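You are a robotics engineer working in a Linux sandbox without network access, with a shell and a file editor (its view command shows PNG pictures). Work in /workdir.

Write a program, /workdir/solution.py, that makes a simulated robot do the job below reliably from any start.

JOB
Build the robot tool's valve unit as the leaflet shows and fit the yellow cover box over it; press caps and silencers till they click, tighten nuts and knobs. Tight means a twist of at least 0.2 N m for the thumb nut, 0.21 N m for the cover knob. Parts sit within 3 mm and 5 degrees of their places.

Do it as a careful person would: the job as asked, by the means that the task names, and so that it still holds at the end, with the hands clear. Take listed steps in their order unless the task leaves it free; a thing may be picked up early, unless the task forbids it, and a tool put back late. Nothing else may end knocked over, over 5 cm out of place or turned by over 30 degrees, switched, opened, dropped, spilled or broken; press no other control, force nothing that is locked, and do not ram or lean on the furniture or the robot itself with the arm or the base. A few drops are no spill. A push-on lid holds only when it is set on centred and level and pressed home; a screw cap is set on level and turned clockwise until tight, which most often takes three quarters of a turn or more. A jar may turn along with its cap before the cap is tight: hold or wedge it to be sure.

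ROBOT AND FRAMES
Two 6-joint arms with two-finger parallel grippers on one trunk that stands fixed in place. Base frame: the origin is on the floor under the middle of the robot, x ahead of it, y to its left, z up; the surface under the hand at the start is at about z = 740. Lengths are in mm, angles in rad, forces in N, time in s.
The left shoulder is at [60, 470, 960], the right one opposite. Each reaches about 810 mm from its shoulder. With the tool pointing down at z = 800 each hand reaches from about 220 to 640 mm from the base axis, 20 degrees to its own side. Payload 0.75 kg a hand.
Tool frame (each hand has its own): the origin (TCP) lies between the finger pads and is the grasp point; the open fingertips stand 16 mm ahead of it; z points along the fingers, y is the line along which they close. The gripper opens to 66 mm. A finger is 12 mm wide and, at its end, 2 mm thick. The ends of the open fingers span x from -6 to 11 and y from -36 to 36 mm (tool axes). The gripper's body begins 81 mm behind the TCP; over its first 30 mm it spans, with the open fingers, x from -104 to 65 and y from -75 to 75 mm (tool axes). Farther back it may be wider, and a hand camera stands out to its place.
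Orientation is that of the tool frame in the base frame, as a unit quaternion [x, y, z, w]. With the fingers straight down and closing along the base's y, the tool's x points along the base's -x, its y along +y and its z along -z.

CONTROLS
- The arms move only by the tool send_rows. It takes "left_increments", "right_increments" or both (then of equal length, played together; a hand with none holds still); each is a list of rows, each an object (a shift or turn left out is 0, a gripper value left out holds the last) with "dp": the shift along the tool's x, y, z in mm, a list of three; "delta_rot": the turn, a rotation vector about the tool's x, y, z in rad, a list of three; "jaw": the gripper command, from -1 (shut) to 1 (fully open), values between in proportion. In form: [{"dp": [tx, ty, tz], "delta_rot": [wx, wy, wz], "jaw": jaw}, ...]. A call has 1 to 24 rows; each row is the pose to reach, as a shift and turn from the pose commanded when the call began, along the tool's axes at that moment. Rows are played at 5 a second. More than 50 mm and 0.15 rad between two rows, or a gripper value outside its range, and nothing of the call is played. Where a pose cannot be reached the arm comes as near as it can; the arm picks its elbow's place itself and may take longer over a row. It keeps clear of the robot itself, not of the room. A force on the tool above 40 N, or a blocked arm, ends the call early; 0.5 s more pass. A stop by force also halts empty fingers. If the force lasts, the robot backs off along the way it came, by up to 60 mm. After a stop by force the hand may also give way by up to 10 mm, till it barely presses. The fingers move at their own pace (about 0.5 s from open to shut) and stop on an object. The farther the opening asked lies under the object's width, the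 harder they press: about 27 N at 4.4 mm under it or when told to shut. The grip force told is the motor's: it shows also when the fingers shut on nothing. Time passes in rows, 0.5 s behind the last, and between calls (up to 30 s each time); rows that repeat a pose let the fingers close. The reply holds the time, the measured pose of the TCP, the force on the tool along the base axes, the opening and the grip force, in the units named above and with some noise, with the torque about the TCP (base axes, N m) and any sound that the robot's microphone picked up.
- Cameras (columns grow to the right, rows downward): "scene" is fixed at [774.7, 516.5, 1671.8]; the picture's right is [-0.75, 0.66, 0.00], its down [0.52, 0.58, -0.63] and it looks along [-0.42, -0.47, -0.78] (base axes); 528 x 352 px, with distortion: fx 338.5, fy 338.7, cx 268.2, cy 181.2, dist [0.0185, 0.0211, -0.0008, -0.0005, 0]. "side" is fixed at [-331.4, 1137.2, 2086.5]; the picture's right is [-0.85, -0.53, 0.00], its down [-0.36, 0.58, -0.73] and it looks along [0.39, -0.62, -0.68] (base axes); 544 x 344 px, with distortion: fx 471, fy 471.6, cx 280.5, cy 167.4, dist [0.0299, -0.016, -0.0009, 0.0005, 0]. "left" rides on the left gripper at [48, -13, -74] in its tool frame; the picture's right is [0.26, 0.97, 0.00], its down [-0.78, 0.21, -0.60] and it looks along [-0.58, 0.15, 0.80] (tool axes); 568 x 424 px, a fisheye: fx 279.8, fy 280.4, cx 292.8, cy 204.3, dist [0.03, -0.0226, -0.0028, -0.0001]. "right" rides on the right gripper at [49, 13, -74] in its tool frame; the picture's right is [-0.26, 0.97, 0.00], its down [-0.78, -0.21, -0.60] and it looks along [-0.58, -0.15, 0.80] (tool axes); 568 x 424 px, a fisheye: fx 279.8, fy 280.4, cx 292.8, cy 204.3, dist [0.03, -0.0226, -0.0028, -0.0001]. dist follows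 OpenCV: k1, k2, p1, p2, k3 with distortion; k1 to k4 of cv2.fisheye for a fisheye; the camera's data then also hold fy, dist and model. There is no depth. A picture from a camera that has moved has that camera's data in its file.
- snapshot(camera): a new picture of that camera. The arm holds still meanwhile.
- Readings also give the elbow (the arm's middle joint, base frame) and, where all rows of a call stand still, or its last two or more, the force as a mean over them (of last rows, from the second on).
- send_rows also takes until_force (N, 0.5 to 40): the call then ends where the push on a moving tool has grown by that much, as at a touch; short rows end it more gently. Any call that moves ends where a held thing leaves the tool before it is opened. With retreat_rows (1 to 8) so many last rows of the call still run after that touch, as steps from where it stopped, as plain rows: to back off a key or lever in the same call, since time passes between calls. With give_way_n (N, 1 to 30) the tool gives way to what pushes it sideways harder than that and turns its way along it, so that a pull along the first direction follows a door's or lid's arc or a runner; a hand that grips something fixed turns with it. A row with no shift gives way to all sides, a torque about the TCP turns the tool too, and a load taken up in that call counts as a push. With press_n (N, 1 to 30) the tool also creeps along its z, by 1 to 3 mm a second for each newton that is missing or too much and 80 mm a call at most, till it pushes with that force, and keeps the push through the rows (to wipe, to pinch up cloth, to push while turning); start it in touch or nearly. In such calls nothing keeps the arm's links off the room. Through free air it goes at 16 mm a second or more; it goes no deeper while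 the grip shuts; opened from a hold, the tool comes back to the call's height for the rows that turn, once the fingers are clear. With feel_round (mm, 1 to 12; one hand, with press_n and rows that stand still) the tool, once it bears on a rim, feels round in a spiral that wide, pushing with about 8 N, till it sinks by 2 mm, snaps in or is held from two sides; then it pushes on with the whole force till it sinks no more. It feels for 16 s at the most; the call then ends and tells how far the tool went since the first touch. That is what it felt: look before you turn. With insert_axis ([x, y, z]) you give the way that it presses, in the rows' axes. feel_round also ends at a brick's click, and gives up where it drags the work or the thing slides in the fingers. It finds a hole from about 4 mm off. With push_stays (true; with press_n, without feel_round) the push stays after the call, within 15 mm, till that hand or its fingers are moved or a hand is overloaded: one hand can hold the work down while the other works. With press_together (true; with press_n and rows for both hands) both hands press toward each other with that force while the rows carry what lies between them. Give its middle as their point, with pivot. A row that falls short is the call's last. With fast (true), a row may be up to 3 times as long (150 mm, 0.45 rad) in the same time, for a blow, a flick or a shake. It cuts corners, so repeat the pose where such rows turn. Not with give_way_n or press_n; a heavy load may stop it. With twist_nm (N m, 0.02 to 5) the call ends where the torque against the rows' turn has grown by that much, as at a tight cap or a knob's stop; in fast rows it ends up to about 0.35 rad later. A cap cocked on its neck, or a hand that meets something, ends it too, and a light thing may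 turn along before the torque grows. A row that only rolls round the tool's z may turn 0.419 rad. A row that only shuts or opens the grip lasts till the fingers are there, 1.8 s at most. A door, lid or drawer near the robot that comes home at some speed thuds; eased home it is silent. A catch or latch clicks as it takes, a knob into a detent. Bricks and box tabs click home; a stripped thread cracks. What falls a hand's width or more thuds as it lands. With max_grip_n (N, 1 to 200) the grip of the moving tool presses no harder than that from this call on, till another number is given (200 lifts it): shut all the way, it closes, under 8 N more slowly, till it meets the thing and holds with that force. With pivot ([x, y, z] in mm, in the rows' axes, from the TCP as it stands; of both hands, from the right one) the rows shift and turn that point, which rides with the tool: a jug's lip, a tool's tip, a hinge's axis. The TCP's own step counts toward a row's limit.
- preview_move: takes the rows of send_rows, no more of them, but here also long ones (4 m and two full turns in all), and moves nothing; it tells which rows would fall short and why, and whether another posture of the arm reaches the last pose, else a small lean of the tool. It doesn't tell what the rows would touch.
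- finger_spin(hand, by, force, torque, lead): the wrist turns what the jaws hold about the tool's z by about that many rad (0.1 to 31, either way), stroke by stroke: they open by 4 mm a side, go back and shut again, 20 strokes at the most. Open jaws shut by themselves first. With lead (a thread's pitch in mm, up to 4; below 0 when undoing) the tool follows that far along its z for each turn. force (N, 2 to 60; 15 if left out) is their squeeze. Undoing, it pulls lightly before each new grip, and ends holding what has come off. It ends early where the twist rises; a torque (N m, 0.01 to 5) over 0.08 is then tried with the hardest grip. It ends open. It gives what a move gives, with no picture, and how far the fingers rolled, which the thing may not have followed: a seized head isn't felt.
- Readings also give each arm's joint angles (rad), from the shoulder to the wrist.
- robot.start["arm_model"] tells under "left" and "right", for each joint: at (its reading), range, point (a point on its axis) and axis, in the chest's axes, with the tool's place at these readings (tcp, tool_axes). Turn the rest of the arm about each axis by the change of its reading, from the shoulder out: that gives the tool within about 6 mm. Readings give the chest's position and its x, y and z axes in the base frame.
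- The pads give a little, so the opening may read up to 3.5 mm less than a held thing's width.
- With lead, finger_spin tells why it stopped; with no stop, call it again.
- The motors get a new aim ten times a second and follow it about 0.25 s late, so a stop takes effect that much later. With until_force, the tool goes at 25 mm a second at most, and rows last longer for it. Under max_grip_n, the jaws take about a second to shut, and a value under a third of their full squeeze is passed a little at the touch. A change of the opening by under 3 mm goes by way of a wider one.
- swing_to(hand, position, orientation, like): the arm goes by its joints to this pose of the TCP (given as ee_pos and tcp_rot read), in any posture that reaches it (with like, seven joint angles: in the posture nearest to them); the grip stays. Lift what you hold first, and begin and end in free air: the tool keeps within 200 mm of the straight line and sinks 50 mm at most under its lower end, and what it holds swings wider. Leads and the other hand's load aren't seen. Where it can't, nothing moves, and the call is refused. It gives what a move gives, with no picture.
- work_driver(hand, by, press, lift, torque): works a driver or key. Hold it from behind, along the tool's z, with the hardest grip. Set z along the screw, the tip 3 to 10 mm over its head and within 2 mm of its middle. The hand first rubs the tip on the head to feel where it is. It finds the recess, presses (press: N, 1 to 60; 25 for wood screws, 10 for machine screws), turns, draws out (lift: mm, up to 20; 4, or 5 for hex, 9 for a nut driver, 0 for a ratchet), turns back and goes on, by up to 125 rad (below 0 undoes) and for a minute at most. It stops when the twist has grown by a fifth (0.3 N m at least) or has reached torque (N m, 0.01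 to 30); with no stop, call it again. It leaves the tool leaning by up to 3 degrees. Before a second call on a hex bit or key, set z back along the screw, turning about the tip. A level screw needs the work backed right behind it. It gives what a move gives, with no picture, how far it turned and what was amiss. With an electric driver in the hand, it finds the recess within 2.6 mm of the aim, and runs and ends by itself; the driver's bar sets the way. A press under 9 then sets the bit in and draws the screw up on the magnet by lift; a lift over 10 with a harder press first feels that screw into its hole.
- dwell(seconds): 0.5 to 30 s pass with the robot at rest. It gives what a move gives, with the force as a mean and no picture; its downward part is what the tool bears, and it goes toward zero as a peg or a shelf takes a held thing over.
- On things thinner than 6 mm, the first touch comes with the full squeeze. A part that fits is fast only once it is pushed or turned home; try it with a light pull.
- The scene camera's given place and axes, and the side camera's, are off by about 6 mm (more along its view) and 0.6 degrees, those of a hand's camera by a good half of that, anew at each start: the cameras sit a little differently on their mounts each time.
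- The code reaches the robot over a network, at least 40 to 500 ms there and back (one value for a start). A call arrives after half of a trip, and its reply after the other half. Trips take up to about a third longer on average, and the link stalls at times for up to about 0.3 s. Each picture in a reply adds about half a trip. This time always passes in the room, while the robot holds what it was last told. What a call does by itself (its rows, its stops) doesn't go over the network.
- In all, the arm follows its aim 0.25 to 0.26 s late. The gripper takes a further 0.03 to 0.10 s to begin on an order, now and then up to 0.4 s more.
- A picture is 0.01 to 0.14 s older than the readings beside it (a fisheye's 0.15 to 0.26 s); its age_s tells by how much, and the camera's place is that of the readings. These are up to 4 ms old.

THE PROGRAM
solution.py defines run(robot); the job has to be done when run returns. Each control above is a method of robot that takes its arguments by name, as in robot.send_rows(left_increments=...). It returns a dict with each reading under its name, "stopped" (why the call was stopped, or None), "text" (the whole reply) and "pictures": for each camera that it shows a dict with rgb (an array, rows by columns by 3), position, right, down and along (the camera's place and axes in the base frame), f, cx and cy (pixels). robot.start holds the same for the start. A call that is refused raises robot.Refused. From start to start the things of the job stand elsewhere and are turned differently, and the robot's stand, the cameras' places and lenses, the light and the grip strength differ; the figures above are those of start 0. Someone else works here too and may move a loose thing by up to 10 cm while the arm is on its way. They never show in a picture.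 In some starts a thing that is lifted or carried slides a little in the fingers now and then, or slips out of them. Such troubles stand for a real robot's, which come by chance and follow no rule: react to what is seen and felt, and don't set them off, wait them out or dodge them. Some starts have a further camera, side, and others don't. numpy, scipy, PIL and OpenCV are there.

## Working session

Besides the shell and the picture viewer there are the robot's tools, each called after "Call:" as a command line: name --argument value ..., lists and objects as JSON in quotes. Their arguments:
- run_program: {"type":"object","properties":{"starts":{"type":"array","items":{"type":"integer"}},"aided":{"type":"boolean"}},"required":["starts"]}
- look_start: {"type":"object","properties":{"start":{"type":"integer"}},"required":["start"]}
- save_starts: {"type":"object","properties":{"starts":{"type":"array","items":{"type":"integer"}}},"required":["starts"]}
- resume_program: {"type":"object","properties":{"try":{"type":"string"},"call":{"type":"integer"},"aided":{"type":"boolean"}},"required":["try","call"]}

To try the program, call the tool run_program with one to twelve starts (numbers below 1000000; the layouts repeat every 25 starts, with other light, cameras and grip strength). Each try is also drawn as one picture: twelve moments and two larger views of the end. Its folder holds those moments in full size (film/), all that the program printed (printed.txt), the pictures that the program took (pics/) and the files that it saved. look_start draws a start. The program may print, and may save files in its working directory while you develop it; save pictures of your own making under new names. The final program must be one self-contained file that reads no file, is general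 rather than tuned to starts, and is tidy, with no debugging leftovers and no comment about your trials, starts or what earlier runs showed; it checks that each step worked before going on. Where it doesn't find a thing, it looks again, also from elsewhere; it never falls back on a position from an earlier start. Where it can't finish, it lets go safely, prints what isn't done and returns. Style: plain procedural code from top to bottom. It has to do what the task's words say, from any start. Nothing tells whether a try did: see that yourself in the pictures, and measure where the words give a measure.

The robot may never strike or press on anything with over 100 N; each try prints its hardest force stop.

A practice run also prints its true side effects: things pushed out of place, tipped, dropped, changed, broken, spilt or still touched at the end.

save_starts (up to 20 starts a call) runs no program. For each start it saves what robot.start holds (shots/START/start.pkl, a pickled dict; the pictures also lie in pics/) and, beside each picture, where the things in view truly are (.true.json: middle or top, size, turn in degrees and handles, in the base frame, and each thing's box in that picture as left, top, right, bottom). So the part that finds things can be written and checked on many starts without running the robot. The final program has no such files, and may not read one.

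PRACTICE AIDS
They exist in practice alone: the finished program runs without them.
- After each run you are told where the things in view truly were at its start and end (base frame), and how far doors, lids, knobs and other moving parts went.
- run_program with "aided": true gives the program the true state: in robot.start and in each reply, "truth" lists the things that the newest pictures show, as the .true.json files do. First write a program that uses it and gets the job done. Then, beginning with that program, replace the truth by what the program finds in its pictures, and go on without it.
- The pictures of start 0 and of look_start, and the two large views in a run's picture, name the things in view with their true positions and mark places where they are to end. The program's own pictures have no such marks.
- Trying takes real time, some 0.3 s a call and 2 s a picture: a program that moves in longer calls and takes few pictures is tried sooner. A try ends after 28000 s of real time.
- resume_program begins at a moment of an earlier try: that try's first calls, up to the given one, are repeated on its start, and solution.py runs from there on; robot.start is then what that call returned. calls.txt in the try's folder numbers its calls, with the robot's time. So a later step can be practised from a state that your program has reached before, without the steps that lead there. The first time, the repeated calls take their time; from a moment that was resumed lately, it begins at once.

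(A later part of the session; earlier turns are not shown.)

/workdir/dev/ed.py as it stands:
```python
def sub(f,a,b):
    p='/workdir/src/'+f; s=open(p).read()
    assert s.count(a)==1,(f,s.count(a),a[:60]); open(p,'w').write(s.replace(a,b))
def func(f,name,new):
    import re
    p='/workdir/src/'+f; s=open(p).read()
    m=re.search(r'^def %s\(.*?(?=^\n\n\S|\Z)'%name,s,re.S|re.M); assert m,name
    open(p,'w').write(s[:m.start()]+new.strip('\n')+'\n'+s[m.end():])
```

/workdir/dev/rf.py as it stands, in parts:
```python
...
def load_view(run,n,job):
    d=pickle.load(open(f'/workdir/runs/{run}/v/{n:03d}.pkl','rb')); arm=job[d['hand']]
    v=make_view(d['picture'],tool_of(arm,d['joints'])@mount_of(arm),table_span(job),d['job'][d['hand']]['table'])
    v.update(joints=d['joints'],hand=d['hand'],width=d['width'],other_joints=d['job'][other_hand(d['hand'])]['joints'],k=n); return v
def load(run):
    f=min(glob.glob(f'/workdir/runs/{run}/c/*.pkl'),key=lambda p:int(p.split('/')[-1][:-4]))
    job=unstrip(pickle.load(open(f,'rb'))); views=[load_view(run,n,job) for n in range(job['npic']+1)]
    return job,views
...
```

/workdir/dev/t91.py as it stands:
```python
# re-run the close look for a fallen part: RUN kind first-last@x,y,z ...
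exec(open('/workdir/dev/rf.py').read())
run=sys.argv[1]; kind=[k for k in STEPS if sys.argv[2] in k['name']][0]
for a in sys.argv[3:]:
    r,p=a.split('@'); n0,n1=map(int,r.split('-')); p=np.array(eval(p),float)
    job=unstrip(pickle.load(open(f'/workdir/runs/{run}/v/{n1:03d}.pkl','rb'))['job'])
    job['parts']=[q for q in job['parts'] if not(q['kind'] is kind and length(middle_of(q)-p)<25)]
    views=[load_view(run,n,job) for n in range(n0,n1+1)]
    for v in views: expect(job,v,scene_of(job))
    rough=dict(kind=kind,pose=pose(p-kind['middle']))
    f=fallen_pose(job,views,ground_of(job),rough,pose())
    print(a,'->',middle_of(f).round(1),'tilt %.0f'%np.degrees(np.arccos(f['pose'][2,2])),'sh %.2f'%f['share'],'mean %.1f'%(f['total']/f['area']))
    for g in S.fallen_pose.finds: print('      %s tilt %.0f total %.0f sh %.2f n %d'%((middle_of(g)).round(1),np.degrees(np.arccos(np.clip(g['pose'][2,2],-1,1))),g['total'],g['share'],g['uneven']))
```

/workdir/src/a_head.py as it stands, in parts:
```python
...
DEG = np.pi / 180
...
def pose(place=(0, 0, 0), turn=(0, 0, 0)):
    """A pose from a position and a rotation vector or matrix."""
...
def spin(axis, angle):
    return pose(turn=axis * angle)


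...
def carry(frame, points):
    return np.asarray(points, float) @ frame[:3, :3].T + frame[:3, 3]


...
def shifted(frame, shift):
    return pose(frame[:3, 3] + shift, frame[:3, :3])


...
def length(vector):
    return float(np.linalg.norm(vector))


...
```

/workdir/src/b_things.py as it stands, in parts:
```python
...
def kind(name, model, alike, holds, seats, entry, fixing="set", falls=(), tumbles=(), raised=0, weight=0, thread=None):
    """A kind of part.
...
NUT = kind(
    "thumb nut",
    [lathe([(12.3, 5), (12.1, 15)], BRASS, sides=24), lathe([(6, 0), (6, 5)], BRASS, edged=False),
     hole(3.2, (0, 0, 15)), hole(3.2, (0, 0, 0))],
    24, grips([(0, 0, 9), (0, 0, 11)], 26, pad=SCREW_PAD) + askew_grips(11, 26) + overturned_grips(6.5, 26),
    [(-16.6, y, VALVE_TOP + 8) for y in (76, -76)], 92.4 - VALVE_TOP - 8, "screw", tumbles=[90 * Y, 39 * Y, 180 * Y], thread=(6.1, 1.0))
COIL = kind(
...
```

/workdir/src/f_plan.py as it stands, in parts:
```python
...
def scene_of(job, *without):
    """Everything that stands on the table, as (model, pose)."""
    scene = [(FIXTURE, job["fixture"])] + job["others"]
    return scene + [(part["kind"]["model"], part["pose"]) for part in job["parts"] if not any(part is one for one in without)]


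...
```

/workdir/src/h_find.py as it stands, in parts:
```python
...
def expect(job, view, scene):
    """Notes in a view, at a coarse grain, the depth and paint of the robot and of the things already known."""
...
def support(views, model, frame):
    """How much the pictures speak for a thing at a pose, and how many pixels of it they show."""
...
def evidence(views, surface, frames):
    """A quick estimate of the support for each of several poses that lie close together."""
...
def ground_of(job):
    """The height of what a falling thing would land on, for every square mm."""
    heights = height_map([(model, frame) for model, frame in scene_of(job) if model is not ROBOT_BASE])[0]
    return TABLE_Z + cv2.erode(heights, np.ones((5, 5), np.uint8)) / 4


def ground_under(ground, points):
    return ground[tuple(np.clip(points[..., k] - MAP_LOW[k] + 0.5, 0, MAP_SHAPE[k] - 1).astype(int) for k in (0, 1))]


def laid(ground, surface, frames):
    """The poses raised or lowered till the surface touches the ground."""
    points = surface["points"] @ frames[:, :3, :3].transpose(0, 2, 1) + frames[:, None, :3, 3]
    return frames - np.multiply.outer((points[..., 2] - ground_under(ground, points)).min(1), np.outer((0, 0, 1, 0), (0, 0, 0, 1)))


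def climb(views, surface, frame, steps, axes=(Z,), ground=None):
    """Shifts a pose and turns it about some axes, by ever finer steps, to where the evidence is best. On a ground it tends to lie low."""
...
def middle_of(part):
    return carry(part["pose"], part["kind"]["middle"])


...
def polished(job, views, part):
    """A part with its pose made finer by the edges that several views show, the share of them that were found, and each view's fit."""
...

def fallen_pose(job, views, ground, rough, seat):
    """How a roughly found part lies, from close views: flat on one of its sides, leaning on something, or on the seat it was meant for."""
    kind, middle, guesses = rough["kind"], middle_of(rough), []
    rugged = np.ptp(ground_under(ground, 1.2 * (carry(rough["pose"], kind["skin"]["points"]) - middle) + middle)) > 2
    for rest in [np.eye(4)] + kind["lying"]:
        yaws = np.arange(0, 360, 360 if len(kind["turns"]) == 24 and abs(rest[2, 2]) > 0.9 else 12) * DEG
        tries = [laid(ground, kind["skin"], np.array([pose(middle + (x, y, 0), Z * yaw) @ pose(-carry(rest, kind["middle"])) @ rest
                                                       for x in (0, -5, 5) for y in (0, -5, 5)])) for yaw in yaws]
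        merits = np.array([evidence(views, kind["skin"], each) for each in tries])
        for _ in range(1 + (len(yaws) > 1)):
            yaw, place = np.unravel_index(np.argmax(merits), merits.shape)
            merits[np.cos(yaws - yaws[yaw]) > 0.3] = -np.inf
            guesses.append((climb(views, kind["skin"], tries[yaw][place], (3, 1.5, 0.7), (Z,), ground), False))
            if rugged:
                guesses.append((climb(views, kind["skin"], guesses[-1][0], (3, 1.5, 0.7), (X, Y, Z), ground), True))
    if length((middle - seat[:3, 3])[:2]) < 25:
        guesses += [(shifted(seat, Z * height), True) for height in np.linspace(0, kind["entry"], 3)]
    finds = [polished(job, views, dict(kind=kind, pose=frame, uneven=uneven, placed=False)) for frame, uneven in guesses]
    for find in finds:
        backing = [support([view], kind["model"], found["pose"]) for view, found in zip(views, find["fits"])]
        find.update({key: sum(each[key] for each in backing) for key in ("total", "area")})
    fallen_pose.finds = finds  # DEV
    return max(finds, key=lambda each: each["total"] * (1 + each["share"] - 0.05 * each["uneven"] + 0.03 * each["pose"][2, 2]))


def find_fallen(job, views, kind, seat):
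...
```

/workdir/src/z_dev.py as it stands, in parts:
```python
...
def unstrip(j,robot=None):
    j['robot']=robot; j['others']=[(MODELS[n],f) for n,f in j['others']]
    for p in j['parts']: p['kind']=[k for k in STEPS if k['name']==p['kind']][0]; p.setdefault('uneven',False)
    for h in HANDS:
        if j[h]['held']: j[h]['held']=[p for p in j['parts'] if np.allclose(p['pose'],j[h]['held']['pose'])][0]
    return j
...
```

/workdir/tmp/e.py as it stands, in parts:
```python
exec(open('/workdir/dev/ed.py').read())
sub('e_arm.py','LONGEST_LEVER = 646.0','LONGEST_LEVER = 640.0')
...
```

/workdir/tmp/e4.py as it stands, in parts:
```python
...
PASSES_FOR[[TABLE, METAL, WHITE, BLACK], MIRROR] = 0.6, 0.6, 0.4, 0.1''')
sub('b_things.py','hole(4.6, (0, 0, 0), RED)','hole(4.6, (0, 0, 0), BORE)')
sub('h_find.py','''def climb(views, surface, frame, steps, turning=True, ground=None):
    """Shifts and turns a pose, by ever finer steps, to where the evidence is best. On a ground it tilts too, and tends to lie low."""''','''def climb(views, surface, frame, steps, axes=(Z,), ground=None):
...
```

View /workdir/tmp/a.png

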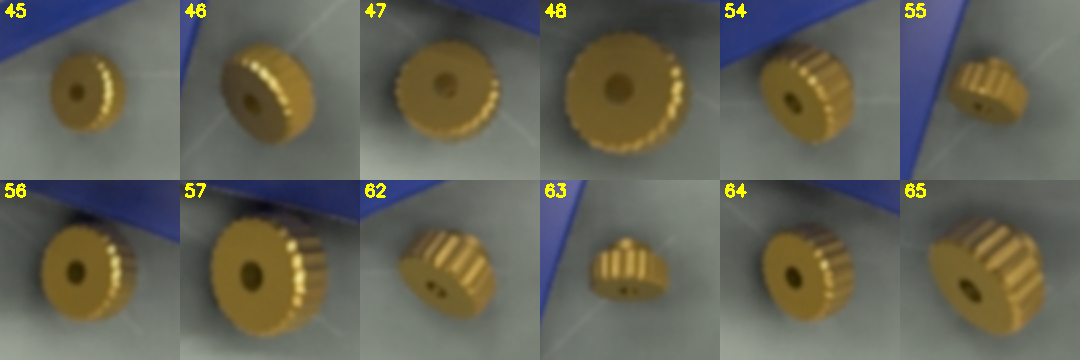

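```bash
cd /workdir && python dev/t82.py > tmp/t82_old.txt & cd /workdir && sleep 8 && python - <<'EOF'
exec(open('/workdir/dev/ed.py').read())
sub('h_find.py','''        for _ in range(1 + (len(yaws) > 1)):
''','''        for _ in range(1 if len(yaws) == 1 else 6 if kind["round"] else 2):
''')
sub('h_find.py','merits[np.cos(yaws - yaws[yaw]) > 0.3] = -np.inf','merits[np.cos(yaws - yaws[yaw]) > (0.88 if kind["round"] else 0.3)] = -np.inf')
EOF
python dev/build.py; python dev/t91.py 025_start402 nut 45-47@508,81,748 54-56@503,88,748 62-64@510,98,748 | grep -- "->\|tilt 39"; python dev/t82.py > tmp/t82_new.txt; wait; diff <(sed 's/ [0-9.]*s$//' tmp/t82_old.txt) <(sed 's/ [0-9.]*s$//' tmp/t82_new.txt) | cut -c1-150
```

```text
2140 lines
45-47@508,81,748 -> [507.9  81.7 747.5] tilt 0 sh 0.53 mean 2.7
      [507.2  83.7 749.6] tilt 39 total 13707 sh 0.45 n 0
      [506.5  83.5 749.6] tilt 39 total 12857 sh 0.39 n 0
      [506.8  80.4 749.6] tilt 39 total 12877 sh 0.46 n 0
      [507.1  82.3 749.6] tilt 39 total 12326 sh 0.37 n 0
      [506.8  83.2 749.6] tilt 39 total 12742 sh 0.45 n 0
      [507.3  83.3 749.6] tilt 39 total 13627 sh 0.42 n 0
54-56@503,88,748 -> [501.9  91.  749.6] tilt 39 sh 0.66 mean 2.8
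      [502.6  87.8 749.6] tilt 39 total 12037 sh 0.46 n 0
      [501.2  90.1 749.6] tilt 39 total 12354 sh 0.41 n 0
      [501.3  91.1 749.6] tilt 39 total 12980 sh 0.63 n 0
      [501.2  89.5 749.6] tilt 39 total 11627 sh 0.41 n 0
      [501.9  91.  749.6] tilt 39 total 13299 sh 0.66 n 0
      [501.3  91.  749.6] tilt 39 total 12287 sh 0.39 n 0
62-64@510,98,748 -> [507.7  99.2 749.6] tilt 39 sh 0.66 mean 2.8
      [507.9  99.3 749.6] tilt 39 total 12142 sh 0.64 n 0
      [510.7  98.7 749.6] tilt 39 total 11185 sh 0.48 n 0
      [508.1  98.7 749.6] tilt 39 total 11015 sh 0.44 n 0
      [507.7  99.2 749.6] tilt 39 total 12106 sh 0.66 n 0
      [507.7  99.2 749.6] tilt 39 total 12179 sh 0.63 n 0
      [509.9  99.6 749.6] tilt 39 total 11422 sh 0.47 n 0
4c4
< 15:03 knob    *2.3/1647 0.8/1098 1.3/225 -> err [1.6 0.7 0.2] tilt 0/0 mean 2.8 sh 0.87 
---
> 15:03 knob    *2.3/1647 0.8/1098 1.3/225 -> err [-0.2 -0.1  0.2] tilt 0/0 mean 2.8 sh 0.93 
24c24
< 16:08 silencer*2.2/864 -> err [ 3.   0.7 -0.5] tilt 95/96 mean 2.7 sh 0.74 
---
> 16:08 silencer*2.2/864 -> err [ 3.1  0.7 -0.5] tilt 95/96 mean 2.7 sh 0.74 
44c44
< 2:13  knob    *1.8/1593 -> err [ 2.2 -0.3 -2. ] tilt 90/92 mean 1.9 sh 0.46 
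---
> 2:13  knob    *1.8/1593 -> err [ 1.5  1.5 -2.5] tilt 90/92 mean 1.9 sh 0.71 
53c53
< 7:06  silencer2.9/837 *2.6/324 0.4/819 -> err [-0.9 -1.  -0.5] tilt 95/96 mean 3.1 sh 0.96 
---
> 7:06  silencer2.9/837 *2.6/324 0.4/819 -> err [-0.9 -1.  -0.5] tilt 95/96 mean 3.1 sh 0.97 
57c57
< 7:10  knob    *1.9/1620 2.3/333 -> err [ 0.2 -1.7  0.2] tilt 0/0 mean 2.8 sh 0.96 
---
> 7:10  knob    *1.9/1620 2.3/333 -> err [-1.6 -1.   0.2] tilt 0/0 mean 2.8 sh 0.98 
```

```bash
cd /workdir && cat > tmp/t.py <<'EOF'
exec(open('/workdir/dev/rf.py').read())
run='025_start402'; kind=NUT; n0,n1=45,47; p=np.array([507.5,82,748])
job=unstrip(pickle.load(open(f'/workdir/runs/{run}/v/{n1:03d}.pkl','rb'))['job'])
job['parts']=[q for q in job['parts'] if not(q['kind'] is kind and length(middle_of(q)-p)<25)]
views=[load_view(run,n,job) for n in range(n0,n1+1)]
for v in views: expect(job,v,scene_of(job))
ground=ground_of(job)
for tilt in (0,20,30,39,50):
  s=''
  for yaw in range(0,360,20) if tilt else [0]:
    F=pose(p,Z*yaw*DEG)@spin(Y,tilt*DEG)@pose(-kind['middle']); F=laid(ground,kind['skin'],F[None])[0]
    F=climb(views,kind['skin'],F,(3,1.5,.7),(),ground)
    f=polished(job,views,dict(kind=kind,pose=F,uneven=False,placed=False))
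    s+=' %d:%.2f/%.0f'%(yaw,f['share'],evidence(views,kind['skin'],F[None])[0]/100)
  print(tilt,s)
EOF
python tmp/t.py
```

```text
0  0:0.52/137
20  0:0.53/141 20:0.53/139 40:0.59/137 60:0.53/137 80:0.49/136 100:0.45/133 120:0.48/132 140:0.49/129 160:0.48/128 180:0.48/126 200:0.46/129 220:0.48/133 240:0.52/137 260:0.50/140 280:0.57/143 300:0.51/143 320:0.52/141 340:0.53/141
30  0:0.39/138 20:0.47/137 40:0.51/136 60:0.52/135 80:0.47/134 100:0.48/135 120:0.55/135 140:0.53/133 160:0.44/130 180:0.43/130 200:0.55/131 220:0.61/138 240:0.56/141 260:0.45/142 280:0.48/143 300:0.39/141 320:0.45/139 340:0.44/138
39  0:0.39/132 20:0.42/133 40:0.44/133 60:0.45/134 80:0.44/134 100:0.50/137 120:0.55/138 140:0.52/137 160:0.51/135 180:0.50/136 200:0.62/138 220:0.76/143 240:0.60/143 260:0.47/142 280:0.48/139 300:0.39/136 320:0.38/133 340:0.32/132
50  0:0.35/121 20:0.41/125 40:0.41/129 60:0.43/130 80:0.50/133 100:0.49/137 120:0.49/140 140:0.50/141 160:0.55/141 180:0.54/141 200:0.72/142 220:0.80/144 240:0.57/141 260:0.44/136 280:0.35/130 300:0.34/125 320:0.32/122 340:0.30/121
```

```bash
cd /workdir && cat > tmp/e.py <<'EOF'
exec(open('/workdir/dev/ed.py').read())
func('h_find.py','fallen_pose','''
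def fallen_pose(job, views, ground, rough, seat):
    """How a roughly found part lies, from close views: flat on one of its sides, leaning on something, or on the seat it was meant for."""
    kind, middle, guesses = rough["kind"], middle_of(rough), []
    rugged = np.ptp(ground_under(ground, 1.2 * (carry(rough["pose"], kind["skin"]["points"]) - middle) + middle)) > 2
    for rest in [np.eye(4)] + kind["lying"]:
        yaws = np.arange(0, 360, 360 if len(kind["turns"]) == 24 and abs(rest[2, 2]) > 0.9 else 15) * DEG
        tries = [climb(views, kind["skin"], pose(middle, Z * yaw) @ pose(-carry(rest, kind["middle"])) @ rest,
                       (3, 1.5, 0.7) if kind["round"] else (4,), (), ground) for yaw in yaws]
        merits = np.array([evidence(views, kind["skin"], each[None])[0] for each in tries])
        for _ in range(min(len(yaws), 2 + kind["round"])):
            best = np.argmax(merits)
            merits[np.cos(yaws - yaws[best]) > 0.6] = -np.inf
            guesses.append((climb(views, kind["skin"], tries[best], (3, 1.5, 0.7), (Z,), ground), False))
            if rugged:
                guesses.append((climb(views, kind["skin"], guesses[-1][0], (3, 1.5, 0.7), (X, Y, Z), ground), True))
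    if length((middle - seat[:3, 3])[:2]) < 25:
        guesses += [(shifted(seat, Z * height), True) for height in np.linspace(0, kind["entry"], 3)]
    finds = [polished(job, views, dict(kind=kind, pose=frame, uneven=uneven, placed=False)) for frame, uneven in guesses]
    for find in finds:
        backing = [support([view], kind["model"], found["pose"]) for view, found in zip(views, find["fits"])]
        find.update({key: sum(each[key] for each in backing) for key in ("total", "area")})
    fallen_pose.finds = finds  # DEV
    return max(finds, key=lambda each: each["total"] * (1 + each["share"] - 0.05 * each["uneven"] + 0.03 * each["pose"][2, 2]))
''')
sub('b_things.py','[90 * Y, 39 * Y, 180 * Y]','[90 * Y, 45 * Y, 180 * Y]')
EOF
python tmp/e.py; python dev/build.py; python dev/t91.py 025_start402 nut 45-47@508,81,748 54-56@503,88,748 62-64@510,98,748 | grep -- "->\|tilt 45"; python dev/t82.py > tmp/t82_new.txt;  paste <(sed 's/.*->//' tmp/t82_old.txt | cut -c1-70) <(sed 's/.*->//' tmp/t82_new.txt| cut -c1-70) | grep err | awk -F'\t' '{a=$1;b=$2; sub(/ [0-9.]*s$/,"",a); sub(/ [0-9.]*s$/,"",b); if(a!=b) print $1 " ||" $2}'
```

```text
2140 lines
45-47@508,81,748 -> [508.   83.2 750.3] tilt 45 sh 0.75 mean 2.8
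      [508.   83.2 750.3] tilt 45 total 14016 sh 0.75 n 0
      [507.8  80.6 750.3] tilt 45 total 13441 sh 0.51 n 0
      [507.4  83.7 750.3] tilt 45 total 13747 sh 0.51 n 0
54-56@503,88,748 -> [501.4  91.3 750.3] tilt 45 sh 0.75 mean 2.9
      [501.4  91.3 750.3] tilt 45 total 12958 sh 0.75 n 0
      [503.6  90.4 750.3] tilt 45 total 12676 sh 0.47 n 0
      [502.3  88.7 750.3] tilt 45 total 12369 sh 0.46 n 0
62-64@510,98,748 -> [508.  100.  750.3] tilt 45 sh 0.84 mean 2.9
      [507.9 100.  750.3] tilt 45 total 12245 sh 0.84 n 0
      [508.  100.  750.3] tilt 45 total 12346 sh 0.84 n 0
      [510.7  98.7 750.3] tilt 45 total 11279 sh 0.38 n 0
 err [0.8 1.2 0.5] tilt 0/0 mean 2.9 sh 0.87  2.0s || err [0.8 1.3 0.5] tilt 0/0 mean 2.9 sh 0.86  2.3s
 err [ 0.3 -0.6  4.2] tilt 2/179 mean 2.8 sh 0.64 BAD 1.4s || err [-4.3 -1.1 10.1] tilt 0/179 mean 2.3 sh 0.30 BAD 1.2s
 err [-1.7  1.6  0. ] tilt 0/0 mean 2.5 sh 0.99  1.3s || err [-1.8  1.6  0. ] tilt 0/0 mean 2.5 sh 0.97  1.4s
 err [1.6 0.7 0.2] tilt 0/0 mean 2.8 sh 0.87  2.6s || err [-0.2 -0.1  0.2] tilt 0/0 mean 2.8 sh 0.95  3.3s
 err [0.5 0.4 0. ] tilt 0/0 mean 3.1 sh 0.80  1.7s || err [0.5 0.5 0. ] tilt 0/0 mean 3.1 sh 0.84  1.6s
 err [0.1 1.3 0. ] tilt 0/0 mean 2.2 sh 0.98  1.2s || err [0.1 1.3 0. ] tilt 0/0 mean 2.2 sh 1.00  1.2s
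 err [-0.9  1.8  0. ] tilt 0/0 mean 2.3 sh 0.77  6.0s || err [-1.   1.8  0. ] tilt 0/0 mean 2.3 sh 0.78  6.1s
 err [1.1 1.2 0. ] tilt 0/0 mean 3.1 sh 0.76  1.7s || err [1.1 1.2 0. ] tilt 0/0 mean 3.1 sh 0.72  1.5s
 err [1.  2.  0.5] tilt 0/0 mean 3.0 sh 0.89  2.7s || err [1.  2.  0.5] tilt 0/0 mean 3.0 sh 0.87  2.6s
 err [ 0.6  1.6 -0.2] tilt 180/180 mean 3.1 sh 0.85  3.1s || err [ 0.6  1.5 -0.2] tilt 180/180 mean 3.1 sh 0.84  3.2s
 err [ 4.4 -0.4 -3. ] tilt 0/86 mean 3.1 sh 0.61 BAD 1.9s || err [ 0.2  1.1 -0.3] tilt 90/86 mean 3.2 sh 0.87  1.7s
 err [-0.2  0.7 -0. ] tilt 79/77 mean 2.6 sh 0.78  9.8s || err [-0.1  0.6 -0.6] tilt 80/77 mean 2.6 sh 0.77  9.8s
 err [-0.8  1.9 -0.3] tilt 90/90 mean 2.5 sh 0.78  7.0s || err [-0.9  1.9 -0.3] tilt 90/90 mean 2.5 sh 0.79  7.2s
 err [2.2 0.3 0.5] tilt 0/0 mean 2.9 sh 0.78  2.1s || err [2.2 0.4 0.5] tilt 0/0 mean 2.9 sh 0.78  2.6s
 err [0.9 0.9 0. ] tilt 0/0 mean 3.1 sh 0.77  1.2s || err [0.9 0.9 0. ] tilt 0/0 mean 3.1 sh 0.74  1.6s
 err [ 3.   0.7 -0.5] tilt 95/96 mean 2.7 sh 0.74  1.3s || err [ 3.1  0.7 -0.5] tilt 95/96 mean 2.7 sh 0.74  1.8s
 err [1. 1. 0.] tilt 0/0 mean 2.3 sh 0.87  1.1s || err [1. 1. 0.] tilt 0/0 mean 2.3 sh 0.83  1.4s
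 err [2.6 0.8 0. ] tilt 0/0 mean 3.1 sh 0.86  1.6s || err [2.6 0.8 0. ] tilt 0/0 mean 3.1 sh 0.81  1.5s
 err [1.2 1.1 0. ] tilt 180/180 mean 3.0 sh 0.92  1.7s || err [2.  1.1 0. ] tilt 0/180 mean 3.1 sh 0.86 BAD 1.7s
 err [-0.1  1.2 -0.2] tilt 0/0 mean 3.2 sh 0.90  3.8s || err [-0.1  1.2 -0.2] tilt 0/0 mean 3.2 sh 0.91  4.0s
 err [0.3 1.1 0. ] tilt 0/0 mean 2.7 sh 0.96  1.1s || err [0.3 1.1 0. ] tilt 0/0 mean 2.7 sh 0.94  1.6s
 err [0.7 1.1 0.8] tilt 90/90 mean 2.5 sh 0.97  1.2s || err [0.8 1.  0.8] tilt 90/90 mean 2.6 sh 0.97  1.2s
 err [-0.5  1.8  0. ] tilt 0/0 mean 3.2 sh 0.83  1.7s || err [-0.5  1.8  0. ] tilt 0/0 mean 3.2 sh 0.86  1.8s
 err [-0.9  1.9 -0.3] tilt 90/90 mean 2.9 sh 0.87  5.9s || err [-0.9  1.9 -0.3] tilt 90/90 mean 2.9 sh 0.89  6.6s
 err [-0.3  1.6  0.6] tilt 15/15 mean 2.7 sh 0.86  1.2s || err [ 0.1  1.9 -0.3] tilt 16/15 mean 2.8 sh 0.93  1.1s
 err [-0.1  1.4 -0.3] tilt 90/90 mean 2.7 sh 0.76  5.2s || err [-0.1  1.4 -0.3] tilt 90/90 mean 2.7 sh 0.74  6.2s
 err [ 2.2 -0.3 -2. ] tilt 90/92 mean 1.9 sh 0.46  2.4s || err [ 1.2  1.6 -1.8] tilt 91/92 mean 1.9 sh 0.72  3.9s
 err [-1.   1.7  0. ] tilt 0/0 mean 2.8 sh 0.92  5.6s || err [-1.   1.7  0. ] tilt 0/0 mean 2.8 sh 0.91  6.1s
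 err [-0.5 -1.4  0. ] tilt 0/0 mean 3.1 sh 0.81  0.9s || err [-0.5 -1.4  0. ] tilt 0/0 mean 3.1 sh 0.83  1.3s
 err [-1.1 -1.6  0.5] tilt 0/0 mean 3.0 sh 0.78  1.5s || err [-1.  -1.6  0.5] tilt 0/0 mean 3.0 sh 0.81  2.5s
 err [-1.2 -1.4 -0.4] tilt 90/90 mean 3.2 sh 0.87  2.3s || err [-1.2 -1.3 -0.4] tilt 90/90 mean 3.2 sh 0.86  2.9s
 err [-1.  -2.1 -0.4] tilt 0/0 mean 2.9 sh 0.98  1.2s || err [-3.5  2.5 -1.1] tilt 2/0 mean 2.9 sh 0.90 BAD 1.4s
 err [-0.9 -1.   0. ] tilt 0/0 mean 1.9 sh 0.70  1.7s || err [-0.8 -1.   0. ] tilt 0/0 mean 1.9 sh 0.68  1.9s
 err [-1.2 -1.2  0. ] tilt 0/0 mean 3.2 sh 0.88  0.9s || err [-1.2 -1.2  0. ] tilt 0/0 mean 3.2 sh 0.85  1.3s
 err [ 0.2 -1.7  0.2] tilt 0/0 mean 2.8 sh 0.96  2.0s || err [-0.7 -2.6  0.2] tilt 0/0 mean 2.8 sh 0.97  4.1s
 err [-1.2 -2.3  0. ] tilt 0/0 mean 2.3 sh 0.83  4.3s || err [-1.2 -2.4  0. ] tilt 0/0 mean 2.3 sh 0.84  7.4s
 err [-0.7 -2.   0.5] tilt 0/0 mean 3.0 sh 0.86  2.0s || err [-0.6 -2.   0.5] tilt 0/0 mean 3.0 sh 0.83  2.8s
```

```bash
cd /workdir && python - <<'EOF'
exec(open('/workdir/dev/ed.py').read())
sub('h_find.py','> 0.9 else 15) * DEG','> 0.9 else 12) * DEG')
sub('h_find.py','if kind["round"] else (4,)','if kind["round"] else (4, 2)')
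sub('h_find.py','merits[np.cos(yaws - yaws[best]) > 0.6]','merits[np.cos(yaws - yaws[best]) > 0.5]')
EOF
python dev/build.py; python dev/t82.py bar 16:16 7:11 15:05 16:07 2:05 | cut -c1-150; cat src/c_colours.py | cut -c1-200;  cat src/d_vision.py | sed -n 1,234p
```

```text
2140 lines
15:01 lamp bar*2.4/7758 1.1/5148 -> err [-0.7 -0.3  2.7] tilt 1/179 mean 2.8 sh 0.86 
      [-7.1  9.2  3.4] tilt 0 total 44442 sh 0.56 n 0
      [-7.6  9.9  3.1] tilt 3 total 41393 sh 0.59 n 1
      [-1.4  1.6  6.7] tilt 0 total 48228 sh 0.56 n 0
      [-0.7 -0.3  2.7] tilt 1 total 46625 sh 0.86 n 1 1.6s
15:05 cap     *3.2/675 -> err [0.5 0.5 0. ] tilt 0/0 mean 3.1 sh 0.84 
      [0.5 0.5 0. ] tilt 0 total 6138 sh 0.84 n 0
      [ 0.  -1.3  2.7] tilt 90 total 5724 sh 0.48 n 0
      [ 0.1 -1.3  2.7] tilt 90 total 5379 sh 0.36 n 0
      [ 0.1 -3.   2.7] tilt 90 total 5777 sh 0.54 n 0
      [ 0.3 -0.1  0. ] tilt 180 total 4998 sh 0.56 n 0 1.9s
16:06 lamp bar*2.1/7794 -> err [1.9 0.7 0.4] tilt 0/180 mean 2.8 sh 0.98 
      [10.   7.6 -1.1] tilt 0 total 50704 sh 0.75 n 0
      [9.2 7.6 0.2] tilt 0 total 50574 sh 0.77 n 1
      [-2.8 -4.5 -1.1] tilt 0 total 52171 sh 0.81 n 0
      [1.9 0.7 0.4] tilt 0 total 54559 sh 0.98 n 1 1.6s
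16:07 cap     *3.2/684 -> err [0.9 0.9 0. ] tilt 0/0 mean 3.1 sh 0.74 
      [0.9 0.9 0. ] tilt 0 total 6523 sh 0.74 n 0
      [ 0.2 -0.3  2.7] tilt 90 total 5901 sh 0.31 n 0
      [0.1 0.8 2.7] tilt 90 total 5529 sh 0.35 n 0
      [-0.  -0.2  2.7] tilt 90 total 5655 sh 0.35 n 0
      [0.8 1.2 0. ] tilt 180 total 5639 sh 0.54 n 0 1.8s
16:16 cap     *2.8/450 0.9/207 -> err [2.  1.1 0. ] tilt 0/180 mean 3.1 sh 0.86 BAD
      [2.  1.1 0. ] tilt 0 total 6599 sh 0.86 n 0
      [0.7 1.3 2.7] tilt 90 total 6324 sh 0.42 n 0
      [-0.   0.7  2.7] tilt 90 total 5434 sh 0.30 n 0
      [0.8 0.5 2.7] tilt 90 total 5431 sh 0.44 n 0
      [1.2 1.1 0. ] tilt 180 total 6423 sh 0.91 n 0 2.1s
2:05  cap     *3.2/630 1.2/99 -> err [-0.6  1.5  0. ] tilt 0/0 mean 3.2 sh 0.86 
      [-0.6  1.5  0. ] tilt 0 total 6749 sh 0.86 n 0
      [-2.3  1.   2.7] tilt 90 total 6316 sh 0.49 n 0
      [-1.6  1.8  2.7] tilt 90 total 6024 sh 0.38 n 0
      [-0.8  1.8  2.7] tilt 90 total 5912 sh 0.40 n 0
      [-1.3  1.4  0. ] tilt 180 total 5650 sh 0.60 n 0 2.0s
2:09  lamp bar*2.2/7560 -> err [ 0.2 -6.1  1.5] tilt 14/15 mean 2.7 sh 0.77 BAD
      [-0.1 -9.5  4.9] tilt 0 total 42273 sh 0.40 n 0
      [ 0.2 -6.1  1.5] tilt 14 total 54104 sh 0.77 n 1
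      [-0.6 -9.3  4.9] tilt 0 total 48765 sh 0.55 n 0
      [-0.6 -8.1  4.9] tilt 8 total 50649 sh 0.56 n 1 1.6s
7:07  lamp bar*2.3/5103 -> err [-1.  -2.1 -0.4] tilt 0/0 mean 2.9 sh 0.98 
      [-1.  -2.1 -0.4] tilt 0 total 46783 sh 0.98 n 0
      [-1.3 -1.9  0. ] tilt 1 total 46832 sh 0.98 n 1
      [-2.1 -0.2 -0.4] tilt 0 total 45641 sh 0.90 n 0
      [-3.3  2.2 -1.1] tilt 2 total 45685 sh 0.91 n 1 1.4s
7:11  cap     *3.1/693 0.4/711 -> err [-0.1 -1.8  0. ] tilt 180/180 mean 2.9 sh 0.86 
      [ 0. -1.  0.] tilt 0 total 5979 sh 0.76 n 0
      [-0.5 -2.7  2.7] tilt 90 total 5464 sh 0.47 n 0
      [-0.6 -2.8  2.7] tilt 90 total 5084 sh 0.47 n 0
      [ 0.1 -2.   2.7] tilt 90 total 4951 sh 0.35 n 0
      [-0.1 -1.8  0. ] tilt 180 total 5914 sh 0.86 n 0 2.4s

# The paints' colours relative to the table's: paint, weight, middle and spread of (brightness, redness, blueness).
COLOURS = [
    (TABLE, 0.85, (0.06, 0.02, 0.03), (0.14, 0.14, 0.17)),
    (TABLE, 0.15, (-0.35, 0.10, 0.10), (0.25, 0.20, 0.25)),
    (BLACK, 0.40, (-1.29, 0.42, 0.33), (0.32, 0.38, 0.52)),
    (BLACK, 0.28, (-0.62, 1.03, 0.63), (0.21, 0.17, 0.27)),
    (BLACK, 0.27, (-0.85, 0.65, 1.01), (0.23, 0.19, 0.26)),
    (BLACK, 0.05, (-0.80, 1.50, -2.0), (0.35, 0.30, 0.70)),
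    (METAL, 1.00, (0.31, 1.10, 0.69), (0.26, 0.24, 0.30)),
    (MIRROR, 0.26, (-0.40, -0.38, 2.28), (0.22, 0.65, 0.38)),
    (MIRROR, 0.37, (-0.17, 0.06, 0.11), (0.16, 0.30, 0.27)),
    (MIRROR, 0.37, (-0.14, 0.75, 0.81), (0.28, 0.28, 0.68)),
    (WHITE, 1.00, (0.52, 1.00, 0.60), (0.18, 0.38, 0.38)),
    (RED, 0.43, (-0.12, 3.59, -2.06), (0.22, 0.18, 0.32)),
    (RED, 0.57, (-0.19, 3.54, -0.31), (0.36, 0.26, 0.42)),
    (ORANGE, 1.00, (-0.38, 2.73, -2.37), (0.33, 0.16, 0.19)),
    (BRASS, 0.74, (-0.22, 2.40, -2.87), (0.38, 0.22, 0.15)),
    (BRASS, 0.26, (-0.14, 1.45, -2.40), (0.71, 0.59, 0.36)),
    (BRASS, 0.05, (0.45, 0.80, -1.50), (0.20, 0.30, 0.90)),
    (GREEN, 1.00, (-0.41, -2.86, -2.51), (0.36, 0.20, 0.20)),
    (YELLOW, 1.00, (0.08, 2.04, -3.38), (0.24, 0.18, 0.15)),
    (NAVY, 1.00, (-0.33, -1.36, 3.46), (0.24, 0.62, 0.22)),
    (BLUE, 1.00, (-0.14, -2.49, 3.07), (0.30, 0.18, 0.16)),
    (HOLE, 0.50, (-2.00, 0.27, 0.19), (0.80, 0.40, 0.50)),
    (HOLE, 0.50, (-1.41, -2.03, 3.17), (0.28, 0.30, 0.20)),
    (BORE, 0.25, (-1.15, 3.25, -0.40), (0.30, 0.25, 0.35)),
]
COLOUR_LOW, COLOUR_STEP, COLOUR_CELLS = np.float32([-2.4, -3.4, -3.8]), np.float32([0.14, 0.15, 0.15]), (24, 51, 52)
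COLOUR_GRID = COLOUR_LOW + COLOUR_STEP * np.indices(COLOUR_CELLS).reshape(3, -1).T

# ------------------------------------------------------------------ pictures

def project(view, points):
    """Pixels of points in the base frame."""
    local = (points - view["pose"][:3, 3]) @ view["pose"][:3, :3]
    k = view["dist"]
    off = np.hypot(local[..., 0], local[..., 1]) + 1e-9
    angle = np.arctan2(off, local[..., 2])
    if view["model"] == "fisheye":
        square = np.minimum(angle, 1.3) ** 2
        bent = angle * (1 + square * (k[0] + square * (k[1] + square * (k[2] + square * k[3]))))
    else:
        flat = np.tan(np.minimum(angle, 1.2))
        bent = flat * (1 + flat ** 2 * (k[0] + flat ** 2 * k[1]))
    return local[..., :2] * (bent / off)[..., None] * view["focal"] + view["centre"]


def rays(view, pixels):
    """Unit directions in the base frame through pixels of a hand camera."""
    flat = (pixels - view["centre"]) / view["focal"]
    k = view["dist"]
    bent = np.hypot(flat[..., 0], flat[..., 1]) + 1e-9
    angle = bent
    for _ in range(4):
        square = np.minimum(angle, 1.3) ** 2
        angle = bent / (1 + square * (k[0] + square * (k[1] + square * (k[2] + square * k[3]))))
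    local = np.concatenate([flat * (np.sin(angle) / bent)[..., None], np.cos(angle)[..., None]], -1)
    return local @ view["pose"][:3, :3].T


def on_table(view, ways):
    """Whether rays from the camera end on the table."""
    eye = view["pose"][:3, 3]
    ends = eye + ways * ((TABLE_Z - eye[2]) / np.minimum(ways[..., 2], -1e-3))[..., None]
    return ((ends[..., :2] > view["span"][0]) & (ends[..., :2] < view["span"][1])).all(-1)


def in_picture(view, pixels, margin=3):
    rows, columns = view["rgb"].shape[:2]
    return ((pixels > margin).all(-1) & (pixels < (columns - 1 - margin, rows - 1 - margin)).all(-1)
            & (np.linalg.norm(pixels - view["centre"], axis=-1) < 1.03 * view["focal"][0] - margin))


def colour_table():
    """The chance of each paint in every cell of a grid over brightness, redness and blueness."""
    density = np.full((len(COLOUR_GRID), OTHER + 1), 1e-5, np.float32)
    density[:, OTHER] = 0.004
    for paint, weight, middle, spread in COLOURS:
        density[:, paint] += weight / np.prod(spread) * (1 + (((COLOUR_GRID - middle) / spread) ** 2).sum(1) / 5) ** -4 / 14
    return density / density.sum(1, keepdims=True)


CHANCE = colour_table()
LIKENESS = np.sqrt(CHANCE / CHANCE.max(1, keepdims=True))
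LIKENESS[:, OTHER] = 0.7
LIKENESS[:, HOLE] = np.maximum(LIKENESS[:, HOLE], np.clip(-0.3 - COLOUR_GRID[:, 0], 0, 0.8))
PASSES_FOR = np.eye(OTHER + 1, dtype=np.float32)
PASSES_FOR[[WHITE, METAL, BORE], [METAL, WHITE, RED]] = 1, 1, 0.6
PASSES_FOR[[TABLE, METAL, WHITE, BLACK], MIRROR] = 0.6, 0.6, 0.4, 0.1
ODDS = np.log(CHANCE @ PASSES_FOR + 0.04)
ODDS[:, OTHER] = -0.5


def colour_features(rgb, table_colour):
    """Brightness, redness and blueness, all relative to the table's colour."""
    red, green, blue = np.moveaxis(rgb / np.float32(table_colour), -1, 0)
    mean = (red + green + blue) / 3
    return np.stack([np.log(mean + 0.05)] + [np.arcsinh(20 * (tint - green) / (mean + 0.3)) for tint in (red, blue)], -1)


def lens(picture, frame):
    return dict(pose=frame, model=picture["model"], dist=picture["dist"],
                focal=np.array([picture["f"], picture["fy"]]), centre=np.array([picture["cx"], picture["cy"]]))


def make_view(picture, frame, span, former_table):
    """A picture with its lens, its pose, and the colour cell of every pixel."""
    smooth = cv2.GaussianBlur(picture["rgb"].astype(np.float32), (0, 0), 0.6)
    view = dict(lens(picture, frame), rgb=np.uint8(smooth + 0.5), span=span)
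    pixels = np.mgrid[0:smooth.shape[1]:5, 0:smooth.shape[0]:5].reshape(2, -1).T
    colours = smooth[pixels[:, 1], pixels[:, 0]] + 1
    tint = colours[:, [0, 2]] / colours[:, 1:2]
    usable = on_table(view, rays(view, pixels)) & (colours[:, 1] > 62) & (colours[:, 1] < 245)
    if former_table is None:
        usable &= (abs(tint - (0.95, 0.92)) < 0.25).all(1)
        former_table = np.median(colours[usable], 0)
    usable &= (abs(tint - former_table[[0, 2]] / former_table[1]) < 0.035).all(1)
    view["table"] = np.median(colours[usable], 0) if usable.sum() > 200 else former_table
    cell = np.round((colour_features(smooth, view["table"]) - COLOUR_LOW) / COLOUR_STEP).astype(int)
    view["cell"] = np.ravel_multi_index(np.moveaxis(cell, -1, 0), COLOUR_CELLS, mode="clip").astype(np.uint16)
    return view


def cells_at(view, pixels):
    return view["cell"][tuple(np.clip(pixels[..., 1 - k] + 0.5, 0, view["cell"].shape[k] - 1).astype(int) for k in (0, 1))]


def trace(view, scene, way):
    """What rays from the camera meet of a scene, a list of (model, pose): depth, paint and index in the scene."""
    eye = view["pose"][:3, 3]
    depth = np.full(len(way), np.inf)
    paint = np.where(on_table(view, way), TABLE, OTHER)
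    owner = np.full(len(way), -1)
    for index, (model, frame) in enumerate(scene):
        own_way, own_eye = way @ frame[:3, :3], (eye - frame[:3, 3]) @ frame[:3, :3]
        for piece in model:
            to_middle = piece["middle"] - own_eye
            clear = to_middle @ to_middle - piece["radius"] ** 2
            near = np.nonzero(own_way @ to_middle > (np.sqrt(clear) if clear > 0 else -np.inf))[0]
            if len(near):
                slope = own_way[near] @ piece["planes"][:, :3].T + 1e-12
                reach = -(piece["planes"][:, :3] @ own_eye + piece["planes"][:, 3]) / slope
                entries = np.where(slope < 0, reach, -np.inf)
                enter = entries.max(1)
                hit = (enter < np.where(slope > 0, reach, np.inf).min(1)) & (enter > 0) & (enter < depth[near])
                depth[near[hit]], paint[near[hit]], owner[near[hit]] = enter[hit], piece["paint"], index
                if piece["paint"] == METAL:
                    upright = piece["planes"][entries[hit].argmax(1), :3] @ frame[2, :3] < 0.6
                    paint[near[hit][upright]] = MIRROR
    return depth, paint, owner


def outline(view, model, frame, around, spacing=3.0):
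    """The model's edges that the picture should show, with the paints on their two sides."""
    eye = view["pose"][:3, 3]
    own_eye = (eye - frame[:3, 3]) @ frame[:3, :3]
    points, ways = [np.zeros((0, 3))], [np.zeros((0, 3))]
    tags = [np.zeros((0, 2), int)]  # DEV
    for piece in model:
        if piece["edged"]:
            front = (piece["planes"][:, :3] @ own_eye + piece["planes"][:, 3] > 0)[piece["faces"]]
            shown = (front[:, 0] != front[:, 1]) | (front.all(1) & piece["sharp"])
            points.append(piece["points"][shown])
            ways.append(piece["ways"][shown])
            tags.append(np.c_[np.full(shown.sum(), [id(p) for p in model].index(id(piece))), np.nonzero(shown)[0]])  # DEV
    points, ways = np.concatenate(points), np.concatenate(ways)
    pixels = project(view, carry(frame, points))
    along = project(view, carry(frame, points + 0.2 * ways)) - pixels
    normals = unit(along)[:, ::-1] * (1, -1)
    steep = np.linalg.norm(along, axis=1) * np.linalg.norm(points - own_eye, axis=1) < 0.04 * view["focal"][0]
    keep = np.nonzero(in_picture(view, pixels) & ~steep)[0]
    keep = keep[np.unique(np.floor(pixels[keep] / spacing) @ (1, 1000), return_index=True)[1]]
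    points, pixels, normals = points[keep], pixels[keep], normals[keep]
    sides = np.concatenate([pixels - 1.3 * normals, pixels + 1.3 * normals])
    depth, paint, owner = (each.reshape(2, -1) for each in trace(view, [(model, frame)] + around, rays(view, sides)))
    distance = np.linalg.norm(points - own_eye, axis=1)
    seen = (depth.min(0) > 0.975 * distance - 1) & ((owner == 0) & (depth < 1.025 * distance + 1)).any(0)
    crease = (paint[0] == paint[1]) & (abs(np.minimum(depth[0], 1e4) - np.minimum(depth[1], 1e4)) < 0.05 * distance)
    seen &= ~crease | (paint[0] != BLACK)
    return dict(points=points[seen], normals=normals[seen], paints=paint.T[seen], crease=crease[seen],
                tags=np.concatenate(tags)[keep][seen],  # DEV
                )


def match_edges(view, edges, frame, reach):
    """For each edge point the likeliest step in the picture along its normal, and how clear that is."""
    pixels = project(view, carry(frame, edges["points"]))
    offsets = np.arange(-reach - 2.5, reach + 2.6, 0.5)
    line = pixels[:, None] + offsets[:, None] * edges["normals"][:, None]
    beside = edges["normals"][:, None, ::-1] * (1, -1)
    rgb = view["rgb"].astype(np.float32)
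    profile = sum(cv2.remap(rgb, (line + k * beside).astype(np.float32), None, cv2.INTER_LINEAR) for k in (-1, 0, 1)) / 3
    step = np.linalg.norm(profile[:, 2:] - profile[:, :-2], axis=2)[:, 3:-3]
    cells = cells_at(view, line)
    before = LIKENESS[cells[:, :-8], edges["paints"][:, :1]]
    after = LIKENESS[cells[:, 8:], edges["paints"][:, 1:]]
    contrast = step / (profile[:, 4:-4].mean(2) + 40)
    merit = (contrast / (contrast + 0.08) * (0.15 + before) * (0.15 + after))[:, 1:-1]
    peak = (step[:, 1:-1] >= step[:, :-2]) & (step[:, 1:-1] > step[:, 2:]) & (contrast[:, 1:-1] > 0.02)
    best = np.argmax(merit * peak * np.exp(-0.7 * (offsets[5:-5] / reach) ** 2), 1)
    each = np.arange(len(best))
    low, top, high = (step[each, best + k] for k in range(3))
    offset = offsets[5:-5][best] + 0.25 * np.clip((high - low) / np.maximum(2 * top - low - high, 1e-6), -1, 1)
    return pixels + offset[:, None] * edges["normals"], np.minimum((merit * peak)[each, best] / 0.5, 1)


def leeway(frame, shift, turn):
    """How far a fit may stray: along and about the axes of a frame."""
    return dict(frame=frame, spread=np.concatenate([np.broadcast_to(shift, 3), np.broadcast_to(turn, 3)]))


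def fit(view, model, frame, around, prior, reaches=(7, 3.5, 2), expected=None):
    """Moves a model's pose till its edges lie on those of the picture.

    Returns the pose, the share of the edges that were found, their number, and the pose's uncertainty.
    """
    axes, spread = prior["frame"], prior["spread"]
    base = inverse(axes) @ (frame if expected is None else expected)
    start = inverse(axes) @ frame @ inverse(base)
    state = np.concatenate([start[:3, 3], turn_of(start)])
    nudges = np.diag([0.05] * 3 + [5e-4] * 3)
    result = dict(pose=frame, share=0.0, count=0, edge_count=0, doubt=np.diag(spread ** 2))
    for reach in reaches:
        edges = outline(view, model, frame, around)
        if len(edges["points"]) < 6:
            return dict(result, share=0.0, count=0)
        target, clear = match_edges(view, edges, frame, reach)
        trust = clear * np.where(edges["crease"], 0.4, 1.0)
        for scale in np.geomspace(reach / 2, max(reach / 6, 0.5), 4):
            frames = np.array([axes @ pose(s[:3], s[3:]) @ base for s in np.vstack([state, state + nudges])])
            points = edges["points"] @ frames[:, :3, :3].transpose(0, 2, 1) + frames[:, None, :3, 3]
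            miss = ((project(view, points) - target) * edges["normals"]).sum(-1)
            slope = (miss[1:] - miss[0]) / np.diag(nudges)[:, None]
            weight = trust / (1 + (miss[0] / scale) ** 2) ** 2 / (2.5 * scale) ** 2
            normal = (slope * weight) @ slope.T + np.diag(spread ** -2.0)
            state = state - np.linalg.solve(normal, slope @ (weight * miss[0]) + state / spread ** 2)
        frame = axes @ pose(state[:3], state[3:]) @ base
        found = np.minimum(2 * clear, 1) * (abs(miss[0]) < 1.2)
        worth = np.where(edges["crease"], 0.3, 1.0)
        result = dict(pose=frame, share=float(found @ worth / worth.sum()), count=int(found.sum()), edge_count=len(found),
                      doubt=np.linalg.inv(normal), strayed=length(state / spread))
        result.update(edges=edges, target=target, weight=weight, miss=miss[0], clear=clear)  # DEV
    return result


def best_shift(view, model, frame, around, reach):
    """The shift in the picture, up to reach pixels, at which the model's edges meet the right paints."""
    edges = outline(view, model, frame, around, spacing=4.0)
    use = np.nonzero(edges["paints"][:, 0] != edges["paints"][:, 1])[0]
    use = use[::1 + len(use) // 300]
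    if len(use) < 6:
        return np.zeros(2), 0.0
    pixels, normals = project(view, carry(frame, edges["points"][use])), edges["normals"][use]
    best, score = np.zeros(2), 0.0
    for step, span in ((3, reach), (1, 3)):
        shifts = best + np.mgrid[-span:span + 1:step, -span:span + 1:step].reshape(2, -1).T
        gap = normals * (1 + 0.6 * step)
        scores = (LIKENESS[cells_at(view, pixels - gap + shifts[:, None]), edges["paints"][use, 0]]
                  * LIKENESS[cells_at(view, pixels + gap + shifts[:, None]), edges["paints"][use, 1]]).mean(1)
        scores *= 1 - 0.1 * (shifts ** 2).sum(1) / reach ** 2
        best, score = shifts[np.argmax(scores)], float(scores.max())
    return best, score
```

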